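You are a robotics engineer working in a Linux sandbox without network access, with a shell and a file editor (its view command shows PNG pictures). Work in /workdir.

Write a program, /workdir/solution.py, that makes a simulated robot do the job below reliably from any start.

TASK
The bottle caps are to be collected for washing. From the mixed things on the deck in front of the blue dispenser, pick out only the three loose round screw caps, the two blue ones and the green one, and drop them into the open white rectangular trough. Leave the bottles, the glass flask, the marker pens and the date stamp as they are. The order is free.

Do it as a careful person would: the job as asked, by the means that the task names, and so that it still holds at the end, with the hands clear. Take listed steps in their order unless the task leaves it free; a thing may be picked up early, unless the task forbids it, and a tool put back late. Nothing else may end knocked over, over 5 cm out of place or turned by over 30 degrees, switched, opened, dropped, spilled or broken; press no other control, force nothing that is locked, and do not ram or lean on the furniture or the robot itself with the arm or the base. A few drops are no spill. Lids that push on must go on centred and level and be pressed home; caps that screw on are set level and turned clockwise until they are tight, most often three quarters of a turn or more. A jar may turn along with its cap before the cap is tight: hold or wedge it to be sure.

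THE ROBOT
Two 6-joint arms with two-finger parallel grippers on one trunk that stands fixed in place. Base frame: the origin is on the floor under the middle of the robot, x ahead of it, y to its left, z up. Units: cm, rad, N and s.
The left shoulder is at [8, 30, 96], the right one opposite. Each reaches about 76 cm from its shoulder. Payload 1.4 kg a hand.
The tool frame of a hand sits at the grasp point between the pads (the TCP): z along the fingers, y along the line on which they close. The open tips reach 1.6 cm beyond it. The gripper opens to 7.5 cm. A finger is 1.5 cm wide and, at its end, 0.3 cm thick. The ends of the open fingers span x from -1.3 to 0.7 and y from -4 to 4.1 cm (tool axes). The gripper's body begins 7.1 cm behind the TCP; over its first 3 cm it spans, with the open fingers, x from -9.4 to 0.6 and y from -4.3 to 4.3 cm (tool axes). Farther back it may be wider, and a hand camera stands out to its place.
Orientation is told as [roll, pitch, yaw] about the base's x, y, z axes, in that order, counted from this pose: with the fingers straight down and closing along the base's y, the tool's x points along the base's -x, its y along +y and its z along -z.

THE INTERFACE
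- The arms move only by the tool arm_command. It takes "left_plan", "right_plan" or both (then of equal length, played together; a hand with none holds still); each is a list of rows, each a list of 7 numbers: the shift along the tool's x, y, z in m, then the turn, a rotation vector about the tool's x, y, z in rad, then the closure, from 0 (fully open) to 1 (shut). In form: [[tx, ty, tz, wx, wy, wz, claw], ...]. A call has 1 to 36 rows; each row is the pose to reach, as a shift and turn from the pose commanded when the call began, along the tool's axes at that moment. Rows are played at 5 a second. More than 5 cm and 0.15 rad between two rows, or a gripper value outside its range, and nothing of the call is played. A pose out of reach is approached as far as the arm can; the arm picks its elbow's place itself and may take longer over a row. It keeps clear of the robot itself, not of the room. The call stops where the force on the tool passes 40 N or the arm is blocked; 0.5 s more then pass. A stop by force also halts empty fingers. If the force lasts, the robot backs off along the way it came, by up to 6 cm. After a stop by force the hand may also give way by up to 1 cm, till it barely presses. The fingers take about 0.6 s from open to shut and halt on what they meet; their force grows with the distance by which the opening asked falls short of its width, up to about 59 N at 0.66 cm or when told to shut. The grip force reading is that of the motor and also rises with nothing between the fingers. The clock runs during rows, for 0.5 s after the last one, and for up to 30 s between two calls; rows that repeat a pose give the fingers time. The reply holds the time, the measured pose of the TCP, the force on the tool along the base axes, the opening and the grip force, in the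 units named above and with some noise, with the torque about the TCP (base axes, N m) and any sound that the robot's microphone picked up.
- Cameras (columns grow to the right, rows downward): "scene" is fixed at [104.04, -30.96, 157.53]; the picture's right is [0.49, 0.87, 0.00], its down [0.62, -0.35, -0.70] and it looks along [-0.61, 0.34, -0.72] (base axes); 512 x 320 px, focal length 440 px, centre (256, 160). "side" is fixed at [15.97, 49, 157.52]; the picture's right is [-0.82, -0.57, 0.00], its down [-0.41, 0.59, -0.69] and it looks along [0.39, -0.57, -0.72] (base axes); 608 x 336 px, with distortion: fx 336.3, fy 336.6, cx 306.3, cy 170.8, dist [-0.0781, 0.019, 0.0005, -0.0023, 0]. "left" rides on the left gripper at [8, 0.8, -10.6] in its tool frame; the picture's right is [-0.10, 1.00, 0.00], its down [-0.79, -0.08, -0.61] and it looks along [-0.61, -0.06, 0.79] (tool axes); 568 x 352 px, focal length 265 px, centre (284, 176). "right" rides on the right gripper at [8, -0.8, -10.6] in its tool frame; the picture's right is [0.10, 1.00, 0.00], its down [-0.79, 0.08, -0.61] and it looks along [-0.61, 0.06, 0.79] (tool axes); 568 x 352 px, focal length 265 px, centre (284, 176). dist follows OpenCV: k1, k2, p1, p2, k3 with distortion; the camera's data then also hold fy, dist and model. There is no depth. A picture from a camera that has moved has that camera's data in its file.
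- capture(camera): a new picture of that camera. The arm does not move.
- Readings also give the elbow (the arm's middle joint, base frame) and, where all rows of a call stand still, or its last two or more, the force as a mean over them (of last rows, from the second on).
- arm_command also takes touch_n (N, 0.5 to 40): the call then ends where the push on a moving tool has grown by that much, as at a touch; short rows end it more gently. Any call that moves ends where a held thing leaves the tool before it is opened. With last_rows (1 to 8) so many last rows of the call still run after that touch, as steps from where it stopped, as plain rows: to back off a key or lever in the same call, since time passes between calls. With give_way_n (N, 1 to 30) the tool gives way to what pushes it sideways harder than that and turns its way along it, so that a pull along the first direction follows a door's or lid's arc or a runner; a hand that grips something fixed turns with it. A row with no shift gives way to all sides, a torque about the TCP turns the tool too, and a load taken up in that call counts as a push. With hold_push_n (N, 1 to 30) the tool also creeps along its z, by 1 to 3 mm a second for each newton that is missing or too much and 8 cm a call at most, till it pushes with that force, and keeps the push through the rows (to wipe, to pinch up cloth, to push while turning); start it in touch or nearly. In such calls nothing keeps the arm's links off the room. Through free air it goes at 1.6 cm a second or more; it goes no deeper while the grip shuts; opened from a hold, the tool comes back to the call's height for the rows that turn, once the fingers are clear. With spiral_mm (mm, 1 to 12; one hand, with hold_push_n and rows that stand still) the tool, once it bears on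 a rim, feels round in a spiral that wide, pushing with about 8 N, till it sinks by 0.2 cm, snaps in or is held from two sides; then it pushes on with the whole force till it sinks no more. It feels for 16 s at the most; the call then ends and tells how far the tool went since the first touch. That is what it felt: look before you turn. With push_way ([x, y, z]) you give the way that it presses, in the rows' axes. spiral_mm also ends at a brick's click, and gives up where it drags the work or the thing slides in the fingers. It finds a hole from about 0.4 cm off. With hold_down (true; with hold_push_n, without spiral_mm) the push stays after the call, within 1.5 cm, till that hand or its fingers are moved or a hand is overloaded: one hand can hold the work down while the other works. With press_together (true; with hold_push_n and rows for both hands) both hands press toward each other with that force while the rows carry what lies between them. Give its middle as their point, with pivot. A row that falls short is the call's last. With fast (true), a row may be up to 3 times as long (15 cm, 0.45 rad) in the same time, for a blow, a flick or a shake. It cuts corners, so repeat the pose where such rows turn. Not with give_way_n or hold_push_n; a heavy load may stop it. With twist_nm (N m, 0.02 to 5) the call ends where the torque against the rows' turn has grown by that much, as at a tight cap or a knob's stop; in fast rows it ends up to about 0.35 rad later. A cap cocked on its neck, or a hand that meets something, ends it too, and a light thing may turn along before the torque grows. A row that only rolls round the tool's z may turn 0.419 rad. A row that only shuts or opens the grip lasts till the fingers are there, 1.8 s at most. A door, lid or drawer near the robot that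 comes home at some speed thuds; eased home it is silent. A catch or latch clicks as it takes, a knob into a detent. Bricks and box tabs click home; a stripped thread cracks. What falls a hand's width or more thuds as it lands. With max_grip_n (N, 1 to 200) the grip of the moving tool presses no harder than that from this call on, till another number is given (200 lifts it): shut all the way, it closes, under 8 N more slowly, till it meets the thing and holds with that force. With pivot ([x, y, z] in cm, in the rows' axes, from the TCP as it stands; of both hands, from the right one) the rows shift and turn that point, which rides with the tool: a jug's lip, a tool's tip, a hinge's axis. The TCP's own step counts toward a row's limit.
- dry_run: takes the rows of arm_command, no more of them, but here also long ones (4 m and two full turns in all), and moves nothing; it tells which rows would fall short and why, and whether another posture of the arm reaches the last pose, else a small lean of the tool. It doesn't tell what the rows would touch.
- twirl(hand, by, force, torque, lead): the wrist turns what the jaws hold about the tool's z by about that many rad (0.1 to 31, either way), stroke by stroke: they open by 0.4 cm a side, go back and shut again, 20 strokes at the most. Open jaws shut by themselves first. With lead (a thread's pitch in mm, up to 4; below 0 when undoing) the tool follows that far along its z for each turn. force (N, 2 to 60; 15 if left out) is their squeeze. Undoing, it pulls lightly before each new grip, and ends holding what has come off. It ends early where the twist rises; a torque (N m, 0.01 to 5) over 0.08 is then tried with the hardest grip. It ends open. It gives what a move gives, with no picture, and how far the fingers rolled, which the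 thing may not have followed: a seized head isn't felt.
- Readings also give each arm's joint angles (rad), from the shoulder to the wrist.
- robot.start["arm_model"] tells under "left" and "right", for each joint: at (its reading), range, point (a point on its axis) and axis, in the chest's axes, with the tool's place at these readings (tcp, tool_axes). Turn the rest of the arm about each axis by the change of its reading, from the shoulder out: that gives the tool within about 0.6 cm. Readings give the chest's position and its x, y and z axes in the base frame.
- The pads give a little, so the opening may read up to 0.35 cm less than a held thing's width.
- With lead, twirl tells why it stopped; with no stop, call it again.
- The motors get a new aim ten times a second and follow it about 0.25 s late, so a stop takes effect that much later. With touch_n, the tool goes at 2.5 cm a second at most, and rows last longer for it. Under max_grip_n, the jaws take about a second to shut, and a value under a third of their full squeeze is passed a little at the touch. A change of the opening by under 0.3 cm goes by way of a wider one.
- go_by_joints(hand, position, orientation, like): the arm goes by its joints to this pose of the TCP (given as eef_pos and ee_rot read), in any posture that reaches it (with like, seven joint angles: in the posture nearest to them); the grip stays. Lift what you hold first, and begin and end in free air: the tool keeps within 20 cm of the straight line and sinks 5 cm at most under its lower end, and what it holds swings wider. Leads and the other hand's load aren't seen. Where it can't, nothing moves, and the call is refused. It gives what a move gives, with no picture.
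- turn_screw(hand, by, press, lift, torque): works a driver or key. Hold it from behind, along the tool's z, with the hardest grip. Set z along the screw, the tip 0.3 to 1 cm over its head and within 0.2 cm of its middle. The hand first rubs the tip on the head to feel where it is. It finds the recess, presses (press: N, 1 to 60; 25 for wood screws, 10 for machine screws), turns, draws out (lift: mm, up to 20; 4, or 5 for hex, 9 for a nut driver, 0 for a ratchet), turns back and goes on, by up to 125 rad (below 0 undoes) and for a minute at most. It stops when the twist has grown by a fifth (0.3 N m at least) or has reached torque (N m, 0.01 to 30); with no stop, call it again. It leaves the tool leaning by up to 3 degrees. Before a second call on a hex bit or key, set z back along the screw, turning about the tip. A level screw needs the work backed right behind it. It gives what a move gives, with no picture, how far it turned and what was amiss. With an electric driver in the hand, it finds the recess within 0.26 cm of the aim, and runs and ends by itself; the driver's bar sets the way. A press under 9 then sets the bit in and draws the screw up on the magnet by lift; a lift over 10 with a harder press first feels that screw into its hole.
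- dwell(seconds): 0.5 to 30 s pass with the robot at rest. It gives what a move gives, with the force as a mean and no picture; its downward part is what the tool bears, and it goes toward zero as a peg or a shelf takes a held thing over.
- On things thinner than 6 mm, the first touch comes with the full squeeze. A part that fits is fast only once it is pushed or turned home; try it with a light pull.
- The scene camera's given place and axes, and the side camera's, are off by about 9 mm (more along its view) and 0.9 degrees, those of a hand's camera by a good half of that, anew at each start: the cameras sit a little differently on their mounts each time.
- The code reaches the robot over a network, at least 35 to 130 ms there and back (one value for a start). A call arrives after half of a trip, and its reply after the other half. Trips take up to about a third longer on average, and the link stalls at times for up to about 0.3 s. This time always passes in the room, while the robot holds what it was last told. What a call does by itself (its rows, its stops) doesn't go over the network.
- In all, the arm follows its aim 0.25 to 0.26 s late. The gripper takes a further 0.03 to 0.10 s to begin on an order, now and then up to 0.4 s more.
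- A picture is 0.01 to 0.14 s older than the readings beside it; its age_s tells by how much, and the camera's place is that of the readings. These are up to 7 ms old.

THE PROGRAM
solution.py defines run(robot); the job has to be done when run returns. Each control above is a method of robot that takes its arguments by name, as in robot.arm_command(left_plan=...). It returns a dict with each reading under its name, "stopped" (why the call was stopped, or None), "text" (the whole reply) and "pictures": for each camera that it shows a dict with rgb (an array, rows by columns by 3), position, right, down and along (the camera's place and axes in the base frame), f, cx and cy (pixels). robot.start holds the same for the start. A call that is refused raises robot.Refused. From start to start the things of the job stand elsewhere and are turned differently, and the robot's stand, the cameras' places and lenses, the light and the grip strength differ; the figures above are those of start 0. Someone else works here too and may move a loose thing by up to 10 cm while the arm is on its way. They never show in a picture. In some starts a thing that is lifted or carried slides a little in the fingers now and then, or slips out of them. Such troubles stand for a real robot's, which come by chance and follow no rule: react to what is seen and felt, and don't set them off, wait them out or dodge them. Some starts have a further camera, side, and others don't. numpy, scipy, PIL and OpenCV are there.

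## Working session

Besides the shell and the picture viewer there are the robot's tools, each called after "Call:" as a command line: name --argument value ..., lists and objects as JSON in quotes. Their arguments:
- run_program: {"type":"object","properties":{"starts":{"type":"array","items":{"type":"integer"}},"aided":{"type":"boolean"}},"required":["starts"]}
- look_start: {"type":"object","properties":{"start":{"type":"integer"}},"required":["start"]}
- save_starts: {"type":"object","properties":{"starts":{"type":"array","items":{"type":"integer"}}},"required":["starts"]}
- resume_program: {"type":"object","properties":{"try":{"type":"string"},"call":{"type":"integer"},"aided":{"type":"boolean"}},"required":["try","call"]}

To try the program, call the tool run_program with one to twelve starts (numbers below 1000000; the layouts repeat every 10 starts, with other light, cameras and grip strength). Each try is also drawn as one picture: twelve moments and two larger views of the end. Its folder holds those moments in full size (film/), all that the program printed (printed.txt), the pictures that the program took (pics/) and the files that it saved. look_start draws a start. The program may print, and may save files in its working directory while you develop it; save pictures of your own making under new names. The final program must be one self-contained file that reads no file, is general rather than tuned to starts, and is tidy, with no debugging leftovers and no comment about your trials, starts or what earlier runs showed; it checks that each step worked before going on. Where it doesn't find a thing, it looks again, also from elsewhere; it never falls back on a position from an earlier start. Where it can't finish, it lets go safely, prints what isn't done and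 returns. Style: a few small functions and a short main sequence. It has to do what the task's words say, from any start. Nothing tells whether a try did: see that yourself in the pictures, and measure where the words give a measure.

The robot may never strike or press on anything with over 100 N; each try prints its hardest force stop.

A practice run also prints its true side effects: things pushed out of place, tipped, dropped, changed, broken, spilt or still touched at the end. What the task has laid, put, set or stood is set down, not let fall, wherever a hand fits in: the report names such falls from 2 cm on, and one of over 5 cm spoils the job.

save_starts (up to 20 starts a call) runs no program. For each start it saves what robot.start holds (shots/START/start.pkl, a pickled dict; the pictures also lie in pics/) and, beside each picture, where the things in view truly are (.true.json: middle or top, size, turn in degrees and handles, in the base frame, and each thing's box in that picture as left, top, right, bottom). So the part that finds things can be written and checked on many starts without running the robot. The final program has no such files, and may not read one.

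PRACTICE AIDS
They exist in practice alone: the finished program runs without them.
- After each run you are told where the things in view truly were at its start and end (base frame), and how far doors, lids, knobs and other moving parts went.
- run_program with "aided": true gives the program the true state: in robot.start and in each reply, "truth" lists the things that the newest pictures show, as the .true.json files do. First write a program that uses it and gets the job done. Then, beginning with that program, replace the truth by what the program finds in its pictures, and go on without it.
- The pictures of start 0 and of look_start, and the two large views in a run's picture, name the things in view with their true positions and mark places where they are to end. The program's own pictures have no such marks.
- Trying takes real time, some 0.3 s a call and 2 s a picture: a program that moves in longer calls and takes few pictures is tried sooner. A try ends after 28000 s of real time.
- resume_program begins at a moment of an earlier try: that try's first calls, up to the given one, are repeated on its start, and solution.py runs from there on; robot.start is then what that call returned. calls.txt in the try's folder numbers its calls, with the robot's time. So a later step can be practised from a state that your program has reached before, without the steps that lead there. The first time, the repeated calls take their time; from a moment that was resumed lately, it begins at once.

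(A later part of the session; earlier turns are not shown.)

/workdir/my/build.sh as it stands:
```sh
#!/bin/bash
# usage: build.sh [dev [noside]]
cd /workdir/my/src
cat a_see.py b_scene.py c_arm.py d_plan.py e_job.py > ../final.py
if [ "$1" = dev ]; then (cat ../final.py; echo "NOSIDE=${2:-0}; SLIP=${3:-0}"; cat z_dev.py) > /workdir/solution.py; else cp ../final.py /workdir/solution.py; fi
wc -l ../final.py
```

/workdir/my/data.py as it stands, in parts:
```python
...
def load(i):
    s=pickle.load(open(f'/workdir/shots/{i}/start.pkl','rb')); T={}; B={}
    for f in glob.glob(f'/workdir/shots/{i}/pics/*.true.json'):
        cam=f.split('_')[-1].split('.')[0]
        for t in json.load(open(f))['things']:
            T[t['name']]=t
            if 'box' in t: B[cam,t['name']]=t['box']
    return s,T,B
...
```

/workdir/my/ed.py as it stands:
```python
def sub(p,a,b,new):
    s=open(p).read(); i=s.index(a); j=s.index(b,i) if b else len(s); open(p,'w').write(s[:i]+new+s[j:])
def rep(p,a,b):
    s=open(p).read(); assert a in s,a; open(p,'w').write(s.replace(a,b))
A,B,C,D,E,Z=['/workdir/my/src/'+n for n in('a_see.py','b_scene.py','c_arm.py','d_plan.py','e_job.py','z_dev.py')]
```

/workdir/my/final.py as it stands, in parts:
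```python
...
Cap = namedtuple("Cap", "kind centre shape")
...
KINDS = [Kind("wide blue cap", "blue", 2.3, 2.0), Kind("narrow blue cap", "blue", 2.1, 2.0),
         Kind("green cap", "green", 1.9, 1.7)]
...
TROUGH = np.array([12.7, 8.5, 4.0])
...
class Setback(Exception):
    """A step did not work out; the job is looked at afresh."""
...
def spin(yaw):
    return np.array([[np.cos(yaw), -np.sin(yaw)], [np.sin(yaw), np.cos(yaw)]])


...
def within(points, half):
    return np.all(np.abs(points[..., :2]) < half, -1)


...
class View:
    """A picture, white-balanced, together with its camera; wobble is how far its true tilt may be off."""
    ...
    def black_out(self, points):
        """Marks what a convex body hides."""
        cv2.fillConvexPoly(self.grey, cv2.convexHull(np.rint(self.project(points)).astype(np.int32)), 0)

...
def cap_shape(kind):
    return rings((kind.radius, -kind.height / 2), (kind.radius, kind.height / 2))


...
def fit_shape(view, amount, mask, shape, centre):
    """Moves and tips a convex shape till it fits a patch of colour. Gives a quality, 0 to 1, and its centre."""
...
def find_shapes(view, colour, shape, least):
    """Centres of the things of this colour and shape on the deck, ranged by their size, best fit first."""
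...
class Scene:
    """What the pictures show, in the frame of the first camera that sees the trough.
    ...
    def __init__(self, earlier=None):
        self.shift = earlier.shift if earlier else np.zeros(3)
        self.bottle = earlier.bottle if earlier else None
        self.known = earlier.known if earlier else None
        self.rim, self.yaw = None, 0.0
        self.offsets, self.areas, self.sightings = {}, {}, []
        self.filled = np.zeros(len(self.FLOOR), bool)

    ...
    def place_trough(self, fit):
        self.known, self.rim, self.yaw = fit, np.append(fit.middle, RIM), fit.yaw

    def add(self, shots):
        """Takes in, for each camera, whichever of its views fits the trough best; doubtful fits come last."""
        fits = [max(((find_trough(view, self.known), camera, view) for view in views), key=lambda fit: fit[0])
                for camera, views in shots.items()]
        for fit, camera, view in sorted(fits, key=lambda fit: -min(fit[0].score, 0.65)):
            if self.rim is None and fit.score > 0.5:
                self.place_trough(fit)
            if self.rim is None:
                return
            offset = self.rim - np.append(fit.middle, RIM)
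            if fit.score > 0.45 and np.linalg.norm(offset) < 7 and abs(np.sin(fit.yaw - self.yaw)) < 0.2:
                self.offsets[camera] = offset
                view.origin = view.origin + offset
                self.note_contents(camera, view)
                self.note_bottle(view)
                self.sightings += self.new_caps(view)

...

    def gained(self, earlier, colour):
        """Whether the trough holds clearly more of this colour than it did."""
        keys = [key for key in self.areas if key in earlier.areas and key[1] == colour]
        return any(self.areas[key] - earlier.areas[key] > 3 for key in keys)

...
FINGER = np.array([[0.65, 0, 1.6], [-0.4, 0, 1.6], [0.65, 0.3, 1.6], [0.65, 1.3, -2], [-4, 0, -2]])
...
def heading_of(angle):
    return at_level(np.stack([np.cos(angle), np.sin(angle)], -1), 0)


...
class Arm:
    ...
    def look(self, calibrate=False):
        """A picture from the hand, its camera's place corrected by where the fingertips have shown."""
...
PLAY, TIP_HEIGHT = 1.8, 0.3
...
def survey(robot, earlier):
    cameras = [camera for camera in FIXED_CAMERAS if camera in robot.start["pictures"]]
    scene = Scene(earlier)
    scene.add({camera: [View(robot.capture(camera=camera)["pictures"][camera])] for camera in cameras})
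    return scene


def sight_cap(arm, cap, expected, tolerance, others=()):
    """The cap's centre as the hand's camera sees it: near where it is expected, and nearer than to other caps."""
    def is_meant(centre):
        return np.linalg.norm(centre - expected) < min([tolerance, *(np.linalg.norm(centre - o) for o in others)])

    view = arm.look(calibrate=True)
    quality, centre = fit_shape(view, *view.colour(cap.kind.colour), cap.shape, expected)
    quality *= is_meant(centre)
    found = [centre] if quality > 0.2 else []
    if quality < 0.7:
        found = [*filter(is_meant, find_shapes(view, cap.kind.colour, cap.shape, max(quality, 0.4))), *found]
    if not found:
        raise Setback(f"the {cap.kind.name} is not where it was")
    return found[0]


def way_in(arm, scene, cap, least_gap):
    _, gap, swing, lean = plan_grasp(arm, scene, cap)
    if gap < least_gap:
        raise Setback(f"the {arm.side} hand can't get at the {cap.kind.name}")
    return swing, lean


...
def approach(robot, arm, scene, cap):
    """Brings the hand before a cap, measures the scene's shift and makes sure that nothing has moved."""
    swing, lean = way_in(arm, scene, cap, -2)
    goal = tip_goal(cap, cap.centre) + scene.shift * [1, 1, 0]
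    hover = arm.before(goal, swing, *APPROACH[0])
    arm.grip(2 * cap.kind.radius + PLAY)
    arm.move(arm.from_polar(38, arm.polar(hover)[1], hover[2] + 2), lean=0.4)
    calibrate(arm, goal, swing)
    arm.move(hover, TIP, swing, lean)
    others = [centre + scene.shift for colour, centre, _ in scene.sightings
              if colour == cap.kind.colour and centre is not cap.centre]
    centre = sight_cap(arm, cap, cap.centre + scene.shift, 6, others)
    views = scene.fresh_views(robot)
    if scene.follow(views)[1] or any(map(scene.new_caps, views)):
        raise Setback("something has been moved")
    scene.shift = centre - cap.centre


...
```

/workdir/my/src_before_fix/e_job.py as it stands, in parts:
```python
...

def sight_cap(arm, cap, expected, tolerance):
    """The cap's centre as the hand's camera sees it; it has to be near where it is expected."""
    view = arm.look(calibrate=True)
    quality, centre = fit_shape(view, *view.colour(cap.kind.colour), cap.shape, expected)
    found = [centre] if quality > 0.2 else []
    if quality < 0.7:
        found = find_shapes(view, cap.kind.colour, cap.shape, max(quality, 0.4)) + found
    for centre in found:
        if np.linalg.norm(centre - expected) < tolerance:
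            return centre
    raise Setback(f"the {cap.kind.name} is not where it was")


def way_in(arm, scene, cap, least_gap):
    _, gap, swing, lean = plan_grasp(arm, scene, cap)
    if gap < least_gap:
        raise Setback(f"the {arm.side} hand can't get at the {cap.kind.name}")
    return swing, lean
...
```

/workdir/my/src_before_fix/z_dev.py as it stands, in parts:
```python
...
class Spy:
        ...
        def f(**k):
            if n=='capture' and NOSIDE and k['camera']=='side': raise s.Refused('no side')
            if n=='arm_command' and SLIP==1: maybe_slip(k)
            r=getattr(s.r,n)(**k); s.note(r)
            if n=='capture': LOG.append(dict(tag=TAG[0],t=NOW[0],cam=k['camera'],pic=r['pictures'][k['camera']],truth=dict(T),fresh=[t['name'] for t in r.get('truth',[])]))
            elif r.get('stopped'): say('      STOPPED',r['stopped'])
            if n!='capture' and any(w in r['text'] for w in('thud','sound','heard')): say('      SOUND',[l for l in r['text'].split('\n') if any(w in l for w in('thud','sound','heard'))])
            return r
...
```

```bash
cd /workdir/my; cp /workdir/solution.py /workdir/my/solution_031.py; rm -rf src_031; cp -r src src_031; cat > /tmp/p.py <<'E'
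import sys; sys.path.insert(0,'/workdir/my')
from ed import *
sub(E,'def sight_cap(','def way_in(','''def sight_cap(arm, cap, expected, tolerance):
    """The cap's centre as the hand's camera sees it; it has to be near where it is expected."""
    def is_near(centre):
        return np.linalg.norm(centre - expected) < tolerance

    view = arm.look(calibrate=True)
    quality, centre = fit_shape(view, *view.colour(cap.kind.colour), cap.shape, expected)
    quality *= is_near(centre)
    found = [centre] if quality > 0.2 else []
    if quality < 0.7:
        found = [*filter(is_near, find_shapes(view, cap.kind.colour, cap.shape, max(quality, 0.4))), *found]
    if not found:
        raise Setback(f"the {cap.kind.name} is not where it was")
    return found[0]


''')
sub(E,'    others = [centre + scene.shift','    views = scene.fresh_views','''    centre = sight_cap(arm, cap, cap.centre + scene.match(arm.look()), 3.5)
''')
rep(E,'''for camera in cameras})
    return scene''','''for camera in cameras})
    if earlier is None and scene.offsets:
        scene.shift = -np.mean(list(scene.offsets.values()), 0)
    return scene''')
rep(B,'''        self.rim, self.yaw = None, 0.0
''','''        self.old_offsets = {**earlier.old_offsets, **earlier.offsets} if earlier else {}
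        self.rim, self.yaw = None, 0.0
''')
rep(B,'''                self.place_trough(fit)
            if self.rim is None:''','''                middle = fit.middle + self.old_offsets.get(camera, np.zeros(3))[:2]
                self.place_trough(fit._replace(middle=tuple(middle)))
            if self.rim is None:''')
rep(B,'''    def gained(self''','''    def match(self, view):
        """The shift that best lays the sighted caps, all at once, onto those in a picture from the hand."""
        seen = [(kind, centre) for kind in KINDS for centre in find_shapes(view, kind.colour, cap_shape(kind), 0.4)]
        offers = [[other - centre for kind, other in seen if kind.colour == colour]
                  for colour, centre, _ in self.sightings]

        def cost(shift):
            misses = [min([3, *(np.linalg.norm(offer - shift) for offer in own)]) for own in offers]
            return sum(misses) + 0.4 * np.linalg.norm(shift - self.shift)

        return min(sum(offers, [self.shift]), key=cost)

    def gained(self''')
E
python3 /tmp/p.py; ./build.sh dev 0 0; awk 'length>120' final.py
cat > mt.py <<'E'
import os; os.environ['OMP_NUM_THREADS']='1'
import sys,pickle,glob,time; sys.path.insert(0,'/workdir/my')
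import final; from final import *
from multiprocessing import Pool
np.set_printoptions(precision=1,suppress=True,linewidth=200)
N=['wide blue screw cap','narrow blue screw cap','sterile water bottle cap']
def one(d):
    L=pickle.load(open(d+'/log.pkl','rb')); out=[]; rng=np.random.default_rng(1)
    for i,e in enumerate(L):
        if e['tag']=='sight_cap' and 'place' in e and e['truth'] and i+1<len(L) and L[i+1]['tag']=='approach':
            T=e['truth']; view=View(e['pic'],wobble=0.04)
            for s in (1,-1): view.black_out(e['place']+((FINGER+[0,e['opening']/2,0])*[1,s,1])@e['axes'].T)
            t=T['white reagent trough']; C=[np.array(T[n]['centre']) for n in N]
            loose=[k for k in range(3) if not within((C[k][:2]-t['centre'][:2])@spin(np.radians(t['yaw'])),TROUGH[:2]/2)]
            nxt=[x for x in L[i+1:] if x['tag']=='sight_cap' and 'place' in x][:3]
            k=min(loose,key=lambda k:abs(2*KINDS[k].radius+PLAY-e['opening']))
            cap=Cap(KINDS[k],C[k],cap_shape(KINDS[k]))
            memo={}
            def fs(v,c,sh,l,f=find_shapes):
                key=(c,round(sh[:,0].max(),2),l)
                if key not in memo: memo[key]=f(v,c,sh,l)
                return memo[key]
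            final.find_shapes=fs
            class A: look=lambda s,calibrate=False: view
            res=[]; t0=time.time(); ref=None
            for r in [0]+[3]*4+[5]*8+[7]*8:
                sc=Scene(); sc.sightings=[(KINDS[j].colour,C[j],KINDS[j].radius) for j in loose]
                sc.shift=r*heading_of(rng.uniform(0,6.283)); m=sc.match(view)
                if r==0: dt=time.time()-t0
                try: c=sight_cap(A(),cap,C[k]+m,3.5); res.append(0 if np.linalg.norm(c-C[k])<3.3 else 2)
                except Setback: res.append(1); c=C[k]+m
                if r==0: ref=(np.linalg.norm(c-C[k]-m),c-C[k])
            out.append((d,e['t'],k,len(loose),res,ref,dt))
    return out
if __name__=='__main__':
    D=[os.path.dirname(p) for p in sorted(glob.glob('runs/0[23]*/log.pkl')) if p[5:8]>='025']
    R=sum(Pool(2).map(one,D),[]); M=np.array([r[4] for r in R]); print(len(R),'time',np.mean([r[6] for r in R]))
    for n,s in(('0',slice(0,1)),('3',slice(1,5)),('5',slice(5,13)),('7',slice(13,21))): print(n,[round((M[:,s]==v).mean(),3) for v in(0,1,2)])
    print('step',np.percentile([r[5][0] for r in R],[50,90,100]))
    for r in R:
        if any(r[4][:5]) or 2 in r[4]: print(*r[:4],''.join(map(str,r[4])),r[5])
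E
cd ..; time python3 my/mt.py
```

```text
921 ../final.py
134 time 0.2521028661016208
0 [np.float64(0.993), np.float64(0.0), np.float64(0.007)]
3 [np.float64(0.993), np.float64(0.0), np.float64(0.007)]
5 [np.float64(0.979), np.float64(0.016), np.float64(0.005)]
7 [np.float64(0.817), np.float64(0.176), np.float64(0.007)]
step [0.  0.8 2.3]
runs/027_start3502 211.1 2 1 222222221211212221212 (np.float64(0.0005201522640638998), array([ 3.2,  1.1, -0.2]))
runs/027_start777776 189.4 0 3 000000000000020002000 (np.float64(0.5358323623123339), array([0.3, 2. , 2.2]))
real	1m6.333s
user	1m59.872s
sys	0m2.404s
```

```bash
cd /workdir/my; ./build.sh dev 1 1
```

```text
921 ../final.py
```

Call:
run_program --starts '[266,59,30,124,129,137,121,133]' --aided true

```text
start 266: the program ran to its end; ended at 356 s after 216 calls; force stops 0; side effects: none; picture: runs/032_start266/film.png
truly, at the start (base frame, cm): wide blue screw cap middle [68.0, 11.0, 87.0], turned 0.0 degrees; white reagent trough middle [73.2, -4.1, 88.0], turned -119.0 degrees; narrow blue screw cap middle [62.0, 1.0, 87.0], turned 0.0 degrees; sterile water bottle cap middle [73.0, -18.0, 86.8], turned 0.0 degrees; blue marker pen middle [62.0, -34.8, 86.9], turned 10.0 degrees; blue marker cap middle [62.9, -39.9, 86.9], turned 10.0 degrees; blue bottle middle [74.1, 28.7, 94.6], turned 82.0 degrees; black marker cap middle [80.2, -16.6, 86.9], turned 20.0 degrees; black marker pen middle [82.0, -21.5, 86.9], turned 20.0 degrees
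truly, at the end (base frame, cm): wide blue screw cap middle [70.6, -6.4, 87.4], turned -21.0 degrees; white reagent trough middle [73.0, -4.1, 88.0], turned -119.0 degrees; narrow blue screw cap middle [73.6, -1.2, 87.4], turned 8.0 degrees; sterile water bottle cap middle [73.5, -8.9, 88.3], turned 69.0 degrees; blue marker pen middle [62.0, -34.8, 86.9], turned 10.0 degrees; blue marker cap middle [62.9, -39.9, 86.9], turned 10.0 degrees; blue bottle middle [74.1, 28.7, 94.6], turned 82.0 degrees
truly, parts that move: dispenser plate carrier slides from 0 (shut) to 148 (open) mm: 0 at the start, 0 to 0 on the way, 0 at the end; blue pump cover turns from 0 (shut) to 95 (open) degrees: -0 at the start, -0 to -0 on the way, -0 at the end
Trying again: the right hand can't get at the wide blue cap
Setting the wide blue cap down: the left hand can't get at the trough well
Trying again: the right hand is empty
Trying again: the right hand is empty
Trying again: the right hand is empty
All three caps lie in the trough.
RESULT ok W[ 3.18 -0.98 87.4 ]/0 N[-2.83 -0.88 87.4 ]/0 G[ 3.96  2.76 88.3 ]/90

start 59: the program ran to its end; ended at 257 s after 159 calls; force stops 0; side effects: none; picture: runs/032_start59/film.png
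truly, at the start (base frame, cm): wide blue screw cap middle [63.0, 6.0, 87.0], turned 0.0 degrees; white reagent trough middle [68.7, -6.0, 88.0], turned 34.0 degrees; narrow blue screw cap middle [57.0, -4.0, 87.0], turned 0.0 degrees; sterile water bottle cap middle [68.0, -23.0, 86.8], turned 0.0 degrees; blue marker pen middle [57.0, -39.8, 86.9], turned 10.0 degrees; blue marker cap middle [57.9, -44.9, 86.9], turned 10.0 degrees; blue bottle middle [64.4, 17.1, 94.6], turned 123.0 degrees; black marker cap middle [75.2, -21.6, 86.9], turned 20.0 degrees; black marker pen middle [77.0, -26.5, 86.9], turned 20.0 degrees; small blue-capped bottle middle [78.1, 36.8, 90.6], turned -101.0 degrees; tall glass flask middle [82.8, 22.7, 98.5], turned 0.0 degrees; date stamp middle [81.0, -14.0, 90.2], turned 0.0 degrees
truly, at the end (base frame, cm): wide blue screw cap middle [67.6, -7.8, 87.4], turned -5.0 degrees; white reagent trough middle [68.7, -6.0, 88.0], turned 34.0 degrees; narrow blue screw cap middle [71.0, -3.4, 87.4], turned 8.0 degrees; sterile water bottle cap middle [64.5, -6.6, 88.3], turned 56.0 degrees; blue marker pen middle [57.0, -39.8, 86.9], turned 10.0 degrees; blue marker cap middle [57.9, -44.9, 86.9], turned 10.0 degrees; blue bottle middle [64.4, 17.1, 94.6], turned 123.0 degrees; black marker cap middle [75.2, -21.6, 86.9], turned 20.0 degrees; black marker pen middle [77.0, -26.5, 86.9], turned 20.0 degrees
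truly, parts that move: dispenser plate carrier slides from 0 (shut) to 148 (open) mm: 0 at the start, 0 to 0 on the way, 0 at the end; blue pump cover turns from 0 (shut) to 95 (open) degrees: -0 at the start, -0 to -0 on the way, -0 at the end
Trying again: the right hand is empty
Trying again: the right hand is empty
All three caps lie in the trough.
RESULT ok W[-1.92 -0.88 87.4 ]/0 N[ 3.36  0.87 87.4 ]/0 G[-3.82  1.85 88.3 ]/90

start 30: the program ran to its end; ended at 258 s after 161 calls; force stops 0; side effects: none; picture: runs/032_start30/film.png
truly, at the start (base frame, cm): wide blue screw cap middle [63.0, 11.0, 87.0], turned 0.0 degrees; white reagent trough middle [66.7, -4.6, 88.0], turned -101.0 degrees; narrow blue screw cap middle [57.0, 1.0, 87.0], turned 0.0 degrees; sterile water bottle cap middle [68.0, -18.0, 86.8], turned 0.0 degrees; blue marker pen middle [57.0, -34.8, 86.9], turned 10.0 degrees; blue marker cap middle [57.9, -39.9, 86.9], turned 10.0 degrees; blue bottle middle [67.0, 25.4, 94.6], turned -99.0 degrees; black marker cap middle [75.2, -16.6, 86.9], turned 20.0 degrees; black marker pen middle [77.0, -21.5, 86.9], turned 20.0 degrees; tall glass flask middle [82.8, 27.7, 98.5], turned 0.0 degrees
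truly, at the end (base frame, cm): wide blue screw cap middle [66.3, -1.1, 87.4], turned -9.0 degrees; white reagent trough middle [66.6, -4.4, 88.0], turned -101.0 degrees; narrow blue screw cap middle [64.6, -7.0, 87.4], turned -1.0 degrees; sterile water bottle cap middle [67.5, -5.8, 88.2], turned 12.0 degrees; blue marker pen middle [57.0, -34.8, 86.9], turned 10.0 degrees; blue marker cap middle [57.9, -39.9, 86.9], turned 10.0 degrees; blue bottle middle [67.0, 25.4, 94.6], turned -99.0 degrees; black marker cap middle [75.2, -16.6, 86.9], turned 20.0 degrees
truly, parts that move: dispenser plate carrier slides from 0 (shut) to 148 (open) mm: 0 at the start, 0 to 0 on the way, 0 at the end; blue pump cover turns from 0 (shut) to 95 (open) degrees: -0 at the start, -0 to -0 on the way, -0 at the end
Trying again: the left hand is empty
Trying again: the right hand is empty
All three caps lie in the trough.
RESULT ok W[-3.18 -0.92 87.4 ]/0 N[ 2.93 -1.47 87.4 ]/0 G[ 1.2   1.15 88.2 ]/40

start 124: the program ran to its end; ended at 303 s after 180 calls; force stops 0; side effects: none; picture: runs/032_start124/film.png
truly, at the start (base frame, cm): wide blue screw cap middle [68.0, 6.0, 87.0], turned 0.0 degrees; white reagent trough middle [71.8, -11.1, 88.0], turned 81.0 degrees; narrow blue screw cap middle [62.0, -4.0, 87.0], turned 0.0 degrees; sterile water bottle cap middle [73.0, -23.0, 86.8], turned 0.0 degrees; blue marker pen middle [62.0, -39.8, 86.9], turned 10.0 degrees; blue marker cap middle [62.9, -44.9, 86.9], turned 10.0 degrees; blue bottle middle [71.1, 18.4, 94.6], turned 94.0 degrees; black marker cap middle [80.2, -21.6, 86.9], turned 20.0 degrees; black marker pen middle [82.0, -26.5, 86.9], turned 20.0 degrees
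truly, at the end (base frame, cm): wide blue screw cap middle [70.5, -13.9, 87.4], turned -18.0 degrees; white reagent trough middle [71.8, -11.1, 88.0], turned 81.0 degrees; narrow blue screw cap middle [70.8, -7.8, 87.4], turned -6.0 degrees; sterile water bottle cap middle [74.5, -7.4, 88.3], turned -95.0 degrees; blue marker pen middle [62.0, -39.8, 86.9], turned 10.0 degrees; blue marker cap middle [62.9, -44.9, 86.9], turned 10.0 degrees; blue bottle middle [71.1, 18.4, 94.6], turned 94.0 degrees
truly, parts that move: dispenser plate carrier slides from 0 (shut) to 148 (open) mm: 0 at the start, 0 to 0 on the way, 0 at the end; blue pump cover turns from 0 (shut) to 95 (open) degrees: -0 at the start, -0 to -0 on the way, -0 at the end
Setting the wide blue cap down: the left hand can't get at the trough well
Trying again: the left hand is empty
Trying again: the right hand is empty
Trying again: the right hand is empty
All three caps lie in the trough.
RESULT ok W[-2.97  0.85 87.4 ]/0 N[ 3.1  1.5 87.4]/0 G[ 4.08 -2.09 88.3 ]/90

start 129: the program ran to its end; ended at 292 s after 172 calls; force stops 0; side effects: none; picture: runs/032_start129/film.png
truly, at the start (base frame, cm): wide blue screw cap middle [63.0, 6.0, 87.0], turned 0.0 degrees; white reagent trough middle [68.7, -6.0, 88.0], turned 34.0 degrees; narrow blue screw cap middle [57.0, -4.0, 87.0], turned 0.0 degrees; sterile water bottle cap middle [68.0, -23.0, 86.8], turned 0.0 degrees; blue marker pen middle [57.0, -39.8, 86.9], turned 10.0 degrees; blue marker cap middle [57.9, -44.9, 86.9], turned 10.0 degrees; blue bottle middle [64.4, 17.1, 94.6], turned 123.0 degrees; black marker cap middle [75.2, -21.6, 86.9], turned 20.0 degrees; black marker pen middle [77.0, -26.5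, 86.9], turned 20.0 degrees; small blue-capped bottle middle [78.1, 36.8, 90.6], turned -101.0 degrees; tall glass flask middle [82.8, 22.7, 98.5], turned 0.0 degrees; date stamp middle [81.0, -14.0, 90.2], turned 0.0 degrees
truly, at the end (base frame, cm): wide blue screw cap middle [66.3, -7.2, 87.4], turned -5.0 degrees; white reagent trough middle [68.7, -6.0, 88.0], turned 34.0 degrees; narrow blue screw cap middle [71.0, -5.5, 88.5], turned 122.0 degrees; sterile water bottle cap middle [70.8, -2.2, 88.3], turned 15.0 degrees; blue marker pen middle [57.0, -39.8, 86.9], turned 10.0 degrees; blue marker cap middle [57.9, -44.9, 86.9], turned 10.0 degrees; blue bottle middle [64.4, 17.1, 94.6], turned 123.0 degrees; black marker cap middle [75.2, -21.6, 86.9], turned 20.0 degrees; black marker pen middle [77.0, -26.5, 86.9], turned 20.0 degrees
truly, parts that move: dispenser plate carrier slides from 0 (shut) to 148 (open) mm: 0 at the start, 0 to 0 on the way, 0 at the end; blue pump cover turns from 0 (shut) to 95 (open) degrees: -0 at the start, -0 to -0 on the way, -0 at the end
Trying again: the right hand is empty
Trying again: the right hand is empty
Trying again: the right hand is empty
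All three caps lie in the trough.
RESULT ok W[-2.66  0.35 87.4 ]/0 N[ 2.19 -0.87 88.5 ]/90 G[ 3.87  1.98 88.3 ]/90

start 137: the program ran to its end; ended at 343 s after 206 calls; force stops 0; side effects: none; picture: runs/032_start137/film.png
truly, at the start (base frame, cm): wide blue screw cap middle [68.0, 6.0, 87.0], turned 0.0 degrees; white reagent trough middle [74.0, -6.8, 88.0], turned -150.0 degrees; narrow blue screw cap middle [62.0, -4.0, 87.0], turned 0.0 degrees; sterile water bottle cap middle [73.0, -23.0, 86.8], turned 0.0 degrees; blue marker pen middle [62.0, -39.8, 86.9], turned 10.0 degrees; blue marker cap middle [62.9, -44.9, 86.9], turned 10.0 degrees; blue bottle middle [75.2, 23.6, 94.6], turned 155.0 degrees; small blue-capped bottle middle [80.9, 34.6, 90.6], turned 127.0 degrees; black marker cap middle [80.2, -21.6, 86.9], turned 20.0 degrees; black marker pen middle [82.0, -26.5, 86.9], turned 20.0 degrees
truly, at the end (base frame, cm): wide blue screw cap middle [70.2, -7.1, 87.4], turned -22.0 degrees; white reagent trough middle [74.0, -6.8, 88.0], turned -150.0 degrees; narrow blue screw cap middle [75.7, -4.1, 87.4], turned -5.0 degrees; sterile water bottle cap middle [72.7, -10.3, 88.5], turned 37.0 degrees; blue marker pen middle [62.0, -39.8, 86.9], turned 10.0 degrees; blue marker cap middle [62.9, -44.9, 86.9], turned 10.0 degrees; blue bottle middle [75.2, 23.6, 94.6], turned 155.0 degrees
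truly, parts that move: dispenser plate carrier slides from 0 (shut) to 148 (open) mm: 0 at the start, 0 to 0 on the way, 0 at the end; blue pump cover turns from 0 (shut) to 95 (open) degrees: -0 at the start, -0 to -0 on the way, -0 at the end
Setting the wide blue cap down: the left hand can't get at the trough well
Trying again: the right hand is empty
Trying again: the right hand is empty
Trying again: the right hand is empty
All three caps lie in the trough.
RESULT ok W[ 3.44 -1.64 87.4 ]/0 N[-2.82 -1.49 87.4 ]/0 G[ 2.88  2.38 88.5 ]/117

start 121: the program ran to its end; ended at 210 s after 131 calls; force stops 0; side effects: none; picture: runs/032_start121/film.png
truly, at the start (base frame, cm): wide blue screw cap middle [63.0, 11.0, 87.0], turned 0.0 degrees; white reagent trough middle [69.2, -6.5, 88.0], turned -162.0 degrees; narrow blue screw cap middle [57.0, 1.0, 87.0], turned 0.0 degrees; sterile water bottle cap middle [68.0, -18.0, 86.8], turned 0.0 degrees; blue marker pen middle [57.0, -34.8, 86.9], turned 10.0 degrees; blue marker cap middle [57.9, -39.9, 86.9], turned 10.0 degrees; blue bottle middle [71.4, 22.1, 94.6], turned 168.0 degrees; small blue-capped bottle middle [75.0, 42.6, 90.6], turned 127.0 degrees; black marker cap middle [75.2, -16.6, 86.9], turned 20.0 degrees; black marker pen middle [77.0, -21.5, 86.9], turned 20.0 degrees; tall glass flask middle [82.8, 27.7, 98.5], turned 0.0 degrees
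truly, at the end (base frame, cm): wide blue screw cap middle [66.9, -6.9, 87.4], turned -13.0 degrees; white reagent trough middle [69.2, -6.5, 88.0], turned -162.0 degrees; narrow blue screw cap middle [73.2, -6.2, 87.4], turned -11.0 degrees; sterile water bottle cap middle [69.9, -6.3, 89.2], turned 10.0 degrees; blue marker pen middle [57.0, -34.8, 86.9], turned 10.0 degrees; blue marker cap middle [57.9, -39.9, 86.9], turned 10.0 degrees; blue bottle middle [71.4, 22.1, 94.6], turned 168.0 degrees; small blue-capped bottle middle [75.0, 42.6, 90.6], turned 127.0 degrees; black marker cap middle [75.2, -16.6, 86.9], turned 20.0 degrees
truly, parts that move: dispenser plate carrier slides from 0 (shut) to 148 (open) mm: 0 at the start, 0 to 0 on the way, 0 at the end; blue pump cover turns from 0 (shut) to 95 (open) degrees: -0 at the start, -0 to -0 on the way, -0 at the end
Trying again: the right hand is empty
All three caps lie in the trough.
RESULT ok W[ 2.31 -0.33 87.4 ]/0 N[-3.9   0.95 87.4 ]/0 G[-0.73  0.03 89.2 ]/0

start 133: the program ran to its end; ended at 342 s after 204 calls; force stops 0; side effects: none; picture: runs/032_start133/film.png
truly, at the start (base frame, cm): wide blue screw cap middle [68.0, 16.0, 87.0], turned 0.0 degrees; white reagent trough middle [73.2, 0.6, 88.0], turned -156.0 degrees; narrow blue screw cap middle [62.0, 6.0, 87.0], turned 0.0 degrees; sterile water bottle cap middle [73.0, -13.0, 86.8], turned 0.0 degrees; blue marker pen middle [62.0, -29.8, 86.9], turned 10.0 degrees; blue marker cap middle [62.9, -34.9, 86.9], turned 10.0 degrees; blue bottle middle [71.1, 24.4, 94.6], turned 176.0 degrees; black marker pen middle [82.0, -16.5, 86.9], turned 20.0 degrees; black marker cap middle [80.2, -11.6,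 86.9], turned 20.0 degrees
truly, at the end (base frame, cm): wide blue screw cap middle [74.9, 2.6, 87.4], turned -140.0 degrees; white reagent trough middle [73.3, 0.5, 88.0], turned -155.0 degrees; narrow blue screw cap middle [71.9, -0.8, 87.4], turned 6.0 degrees; sterile water bottle cap middle [68.7, 0.5, 88.4], turned 99.0 degrees; blue marker pen middle [62.0, -29.8, 86.9], turned 10.0 degrees; blue marker cap middle [62.9, -34.9, 86.9], turned 10.0 degrees; blue bottle middle [71.1, 24.4, 94.6], turned 176.0 degrees
truly, parts that move: dispenser plate carrier slides from 0 (shut) to 148 (open) mm: 0 at the start, 0 to 0 on the way, 0 at the end; blue pump cover turns from 0 (shut) to 95 (open) degrees: -0 at the start, -0 to -0 on the way, -0 at the end
Trying again: the left hand is empty
Trying again: the wide blue cap was not gripped across its middle
Trying again: the wide blue cap was not gripped across its middle
Trying again: the right hand is empty
All three caps lie in the trough.
RESULT ok W[-2.34 -1.23 87.4 ]/180 N[ 1.82  0.59 87.4 ]/0 G[ 4.17 -1.94 88.4 ]/108
```

```bash
cd /workdir/runs; head -62 032_start133/dev.txt | cut -c1-235
```

```text
  10.6 survey  offs {'scene': array([0., 0., 0.])} areas [0. 0.] bottle [69.13 23.39 94.65] sight [('blue', array([66.2 , 15.24]), 2.18), ('blue', array([60.36,  5.17]), 1.99), ('green', array([ 71.54, -13.59]), 1.67)]
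         TRUE trough [73.2, 0.6, 88.0] -156.0 W[ -1.51 -16.18  87.  ]/0 N[ 8.04 -9.49 87.  ]/0 G[ 5.71 12.34 86.8 ]/0
  10.6 choose (wide blue cap@[66.2  15.24 87.  ], left) | caps (wide blue cap@[66.2  15.24 87.  ], narrow blue cap@[60.36  5.17 87.  ], green cap@[ 71.54 -13.59  86.85]) grasp (3.22, 1.03, 0.90, 0.40) drops (3.28, 3.27)
  21.8 calibrate left [array([0.22, 0.69, 0.27])] lean 38 r 55
  23.7 calibrate left [array([0.17, 0.64, 0.31])] lean 35 r 54
  25.9 sight_cap  err [ 0.32 -0.51 -0.16] tipmiss [10.15  6.71 -7.67] lean 41 swing 52 mount [0.22 0.67 0.31] n3 drift 0.03
  30.9 sight_cap  err [ 0.42 -0.17  0.01] tipmiss [ 4.3   3.43 -4.86] lean 46 swing 46 mount [0.21 0.67 0.31] n4 drift 0.03
  33.7 sight_cap  err [0.32 0.02 0.13] tipmiss [ 1.7   1.57 -2.12] lean 50 swing 46 mount [0.2  0.68 0.31] n5 drift 0.05
  36.3 sight_cap  err [0.22 0.14 0.12] tipmiss [-0.01  0.44 -0.5 ] lean 53 swing 46 mount [0.2  0.68 0.31] n5 drift 0.04
  38.1 sight_cap  err [0.12 0.13 0.16] tipmiss [-0.15  0.22  0.12] lean 52 swing 46 mount [0.19 0.67 0.31] n6 drift 0.04
  45.3 pick_up ([0.01 0.   1.09], 0.91) w 4.46 shift [1.92 0.9  0.16]
  50.0 refit_trough  0.74 prior err [ 0.23  0.34 -0.5 ] fit err [ 0.11  0.08 -0.09] tilt 7
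  50.0       SLIP W sight_trough 1 9
  52.9       MOVED narrow blue screw cap [62.0, 6.0, 87.0] [61.5, 6.7, 87.0] 0.0 4.0 0
  52.9 refit_trough  0.82 prior err [-3.93  2.39 -6.71] fit err [-3.63  1.84 -6.36] tilt 150
  56.8 lower SETBACK the left hand is empty
  70.0 inhand [0.27,0.06,0.87]/1/4.48 [0.19,0.22,1.14]/2/4.48 [0.1,0.18,1.21]/2/4.46 [0.63,0.18,1.39]/7/4.46 [8.41,0.29,1.04]/150/5.27 [7.69,0.41,-2.66]/150/0.03 [7.5,,0.43,-2.71]/150/5.53 [7.37,0.42,-2.09]/150/5.53 [9.46,0.45,-0.39]/1
  70.0 survey  offs {'scene': array([0., 0., 0.])} areas [0. 0.] bottle [69.18 23.45 94.65] sight [('blue', array([59.77,  5.8 ]), 1.99), ('blue', array([62.88,  3.25]), 2.23), ('green', array([ 71.51, -13.6 ]), 1.71)]
         TRUE trough [73.2, 0.6, 88.0] -155.0 W[ 7.11 -6.52 88.  ]/150 N[  8.03 -10.47  87.  ]/0 G[ 5.93 12.24 86.8 ]/0
  70.0 choose (wide blue cap@[62.88  3.25 87.  ], left) | caps (wide blue cap@[62.88  3.25 87.  ], narrow blue cap@[59.77  5.8  87.  ], green cap@[ 71.51 -13.6   86.85]) grasp (0.95, 1.46, -0.20, 0.80) drops (3.28, 3.27)
  79.3 sight_cap  err [-0.66  1.6  -1.25] tipmiss [ 8.72 -3.91 -7.97] lean 46 swing -11 mount [0.19 0.67 0.31] n6 drift 0.05
  83.8 sight_cap  err [-1.17  2.04 -1.07] tipmiss [ 3.81 -2.37 -4.67] lean 46 swing -11 mount [0.2  0.67 0.31] n7 drift 0.05
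  86.2 sight_cap  err [-1.47  2.06 -0.95] tipmiss [ 1.45 -1.32 -2.76] lean 46 swing -11 mount [0.2  0.67 0.31] n7 drift 0.08
  88.6 sight_cap  err [-1.67  2.24 -0.78] tipmiss [-0.07 -0.12 -0.17] lean 46 swing -11 mount [0.19 0.67 0.31] n8 drift 0.04
  91.5 pick_up SETBACK the wide blue cap was not gripped across its middle
 102.6 inhand [-2.04,-0.2,,2.8,]/151/3.99 [-1.87,-0.22,2.78]/151/5.48 [1.16,-0.1,,6.88]/151/5.48 [-6.62,-0.59,15.73]/151/5.48 [-31.85,-3.83,13.54]/151/5.48 [-30.43,-25.58,10.67]/151/5.48
 102.6 survey  offs {'scene': array([0., 0., 0.])} areas [0. 0.] bottle [69.18 23.45 94.65] sight [('blue', array([59.75,  5.73]), 1.99), ('blue', array([63.47,  3.62]), 2.19), ('green', array([ 71.51, -13.62]), 1.71)]
         TRUE trough [73.3, 0.5, 88.0] -155.0 W[ 6.32 -6.81 88.  ]/151 N[  8.21 -10.56  87.  ]/0 G[ 5.98 12.11 86.8 ]/0
 102.6 choose (wide blue cap@[63.47  3.62 87.  ], left) | caps (wide blue cap@[63.47  3.62 87.  ], narrow blue cap@[59.75  5.73 87.  ], green cap@[ 71.51 -13.62  86.85]) grasp (0.55, 1.32, 0.00, 0.80) drops (3.28, 3.27)
 111.7 sight_cap  err [-1.41  1.04 -1.33] tipmiss [ 9.09 -2.96 -8.1 ] lean 46 swing 0 mount [0.2  0.67 0.32] n9 drift 0.06
 116.0 sight_cap  err [-1.64  1.71 -1.13] tipmiss [ 4.65 -1.29 -4.6 ] lean 46 swing -0 mount [0.19 0.67 0.33] n10 drift 0.05
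 118.6 sight_cap  err [-1.89  2.01 -1.05] tipmiss [ 1.7  -0.24 -2.75] lean 46 swing 0 mount [0.2  0.67 0.35] n11 drift 0.06
 121.0 sight_cap  err [-2.04  2.17 -0.89] tipmiss [ 0.09  0.29 -0.23] lean 46 swing 0 mount [0.21 0.67 0.33] n12 drift 0.02
 123.7       MOVED narrow blue screw cap [61.4, 6.6, 87.0] [61.2, 6.2, 87.0] 8.0 8.0 0
 123.7 pick_up SETBACK the wide blue cap was not gripped across its middle
 135.0 inhand [-2.28,-0.75,2.68]/151/4.01 [-2.28,-0.77,2.68]/151/5.48 [1.29,-0.82,6.89]/151/5.48 [-6.82,-0.86,15.88]/151/5.48 [-31.82,-0.83,13.61]/151/5.48 [-30.5,-25.74,10.49]/151/5.48
 135.0 survey  offs {'scene': array([0., 0., 0.])} areas [0. 0.] bottle [69.18 23.46 94.65] sight [('blue', array([59.59,  5.37]), 1.99), ('blue', array([63.66,  3.76]), 2.15), ('green', array([ 71.49, -13.61]), 1.72)]
         TRUE trough [73.3, 0.5, 88.0] -155.0 W[ 6.09 -6.81 88.  ]/151 N[  8.56 -10.28  87.  ]/0 G[ 5.98 12.11 86.8 ]/0
 135.0 choose (narrow blue cap@[59.59  5.37 87.  ], left) | caps (wide blue cap@[63.66  3.76 87.  ], narrow blue cap@[59.59  5.37 87.  ], green cap@[ 71.49 -13.61  86.85]) grasp (0.51, 2.16, 0.00, 0.80) drops (2.93, 2.89)
 144.2 sight_cap  err [ 0.16 -1.    0.52] tipmiss [10.91 -4.41 -7.54] lean 46 swing 0 mount [0.21 0.67 0.33] n12 drift 0.03
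 148.8 sight_cap  err [ 0.32 -0.34  0.4 ] tipmiss [ 4.85 -1.33 -5.11] lean 46 swing -0 mount [0.2  0.67 0.35] n13 drift 0.03
 151.4 sight_cap  err [ 0.3  -0.11  0.36] tipmiss [ 1.8  -0.42 -2.87] lean 46 swing 0 mount [0.2  0.67 0.35] n14 drift 0.05
 153.8 sight_cap  err [ 0.34 -0.04  0.31] tipmiss [ 0.45  0.05 -0.41] lean 46 swing 0 mount [0.2  0.67 0.35] n15 drift 0.04
 155.6 sight_cap  err [0.34 0.   0.33] tipmiss [0.24 0.11 0.  ] lean 46 swing 0 mount [0.18 0.67 0.35] n16 drift 0.02
 160.2       MOVED wide blue screw cap [65.0, 4.1, 88.0] [65.3, 4.3, 87.0] -154.0 -171.0 180
 162.8 pick_up ([0.02 0.   1.24], 0.80) w 4.05 shift [1.96 0.84 0.33]
 165.9 refit_trough  0.70 prior err [-0.39  0.6  -0.64] fit err [-0.41  0.09 -0.4 ] tilt 0
 168.7 refit_trough  0.81 prior err [-0.36  0.58 -0.88] fit err [-0.15  0.01 -0.65] tilt 9
 172.2 release goal [-3.35  1.25] 92.0 r 70.8 miss [0.08 0.19 0.35] lean 59 w 4.01 true local [ 3.44 -1.38 91.6 ] tilt 13 err [-0.14  0.15 -0.4 ]
 183.6 inhand [0.87,-0.12,1.14]/0/4.05 [0.97,-0.14,1.21]/1/4.05 [0.93,-0.08,1.11]/0/4.05 [1.28,0.15,1.33]/0/4.01 [1.45,0.13,1.3,]/9/4.01 [1.44,0.1,1.39]/13/4.01
 183.6 survey  offs {'scene': array([0., 0., 0.])} areas [17.5  0. ] bottle [69.19 23.47 94.65] sight [('blue', array([63.53,  3.51]), 2.15), ('green', array([ 71.51, -13.61]), 1.71)]
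         TRUE trough [73.3, 0.5, 88.0] -155.0 W[ 5.64 -6.82 87.  ]/180 N[ 1.73  0.63 87.4 ]/0 G[ 5.98 12.11 86.8 ]/0
 183.6 choose (wide blue cap@[63.53  3.51 87.  ], left) | caps (wide blue cap@[63.53  3.51 87.  ], green cap@[ 71.51 -13.61  86.85]) grasp (0.75, 1.40, -0.10, 0.80) drops (12.28, 13.38)
 192.9 sight_cap  err [ 0.19 -0.63  0.69] tipmiss [ 9.06 -5.14 -6.99] lean 46 swing -6 mount [0.2  0.67 0.35] n17 drift 0.03
 197.2 sight_cap  err [ 0.03 -0.63  0.58] tipmiss [ 4.07 -2.77 -5.09] lean 46 swing -6 mount [0.2  0.67 0.35] n18 drift 0.04
 199.7 sight_cap  err [ 0.06 -0.42  0.52] tipmiss [ 1.62 -1.02 -2.91] lean 46 swing -6 mount [0.2  0.68 0.34] n19 drift 0.03
 202.1 sight_cap  err [ 0.14 -0.33  0.45] tipmiss [-0.06 -0.11 -0.74] lean 46 swing -6 mount [0.2  0.67 0.33] n20 drift 0.04
 203.9 sight_cap  err [ 0.14 -0.34  0.47] tipmiss [-0.11 -0.03 -0.49] lean 46 swing -6 mount [0.2  0.67 0.34] n21 drift 0.04
 205.6 sight_cap  err [ 0.15 -0.37  0.44] tipmiss [ 0.01 -0.1  -0.05] lean 46 swing -6 mount [0.2  0.67 0.34] n22 drift 0.03
 212.8 pick_up ([ 0.13 -0.    1.2 ], 0.80) w 4.51 shift [1.92 0.42 0.44]
 215.1 refit_trough  0.65 prior err [-0.28 -0.12  0.11] fit err [-0.29  0.11  0.25] tilt 179
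 218.2 refit_trough  0.83 prior err [-0.4  -0.09 -0.13] fit err [-0.13  0.05  0.06] tilt 170
```

```bash
cd /workdir/my; ./build.sh; python3 -m py_compile /workdir/solution.py && echo compiled; awk 'length>120' /workdir/solution.py | wc -l; grep -nE "open\(|pickle|truth|say\(" /workdir/solution.py; diff solution_031.py /workdir/solution.py; md5sum /workdir/solution.py
```

```text
921 ../final.py
compiled
0
284a285
>         self.old_offsets = {**earlier.old_offsets, **earlier.offsets} if earlier else {}
304c305,306
<                 self.place_trough(fit)
---
>                 middle = fit.middle + self.old_offsets.get(camera, np.zeros(3))[:2]
>                 self.place_trough(fit._replace(middle=tuple(middle)))
359a362,373
>     def match(self, view):
>         """The shift that best lays the sighted caps, all at once, onto those in a picture from the hand."""
>         seen = [(kind, centre) for kind in KINDS for centre in find_shapes(view, kind.colour, cap_shape(kind), 0.4)]
>         offers = [[other - centre for kind, other in seen if kind.colour == colour]
>                   for colour, centre, _ in self.sightings]
> 
>         def cost(shift):
>             misses = [min([3, *(np.linalg.norm(offer - shift) for offer in own)]) for own in offers]
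>             return sum(misses) + 0.4 * np.linalg.norm(shift - self.shift)
> 
>         return min(sum(offers, [self.shift]), key=cost)
> 
728a743,744
>     if earlier is None and scene.offsets:
>         scene.shift = -np.mean(list(scene.offsets.values()), 0)
732,735c748,751
< def sight_cap(arm, cap, expected, tolerance, others=()):
<     """The cap's centre as the hand's camera sees it: near where it is expected, and nearer than to other caps."""
<     def is_meant(centre):
<         return np.linalg.norm(centre - expected) < min([tolerance, *(np.linalg.norm(centre - o) for o in others)])
---
> def sight_cap(arm, cap, expected, tolerance):
>     """The cap's centre as the hand's camera sees it; it has to be near where it is expected."""
>     def is_near(centre):
>         return np.linalg.norm(centre - expected) < tolerance
739c755
<     quality *= is_meant(centre)
---
>     quality *= is_near(centre)
742c758
<         found = [*filter(is_meant, find_shapes(view, cap.kind.colour, cap.shape, max(quality, 0.4))), *found]
---
>         found = [*filter(is_near, find_shapes(view, cap.kind.colour, cap.shape, max(quality, 0.4))), *found]
772,774c788
<     others = [centre + scene.shift for colour, centre, _ in scene.sightings
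<               if colour == cap.kind.colour and centre is not cap.centre]
<     centre = sight_cap(arm, cap, cap.centre + scene.shift, 6, others)
---
>     centre = sight_cap(arm, cap, cap.centre + scene.match(arm.look()), 3.5)
09617d65de32b9e3a30b52d8e8183e8d  /workdir/solution.py
```

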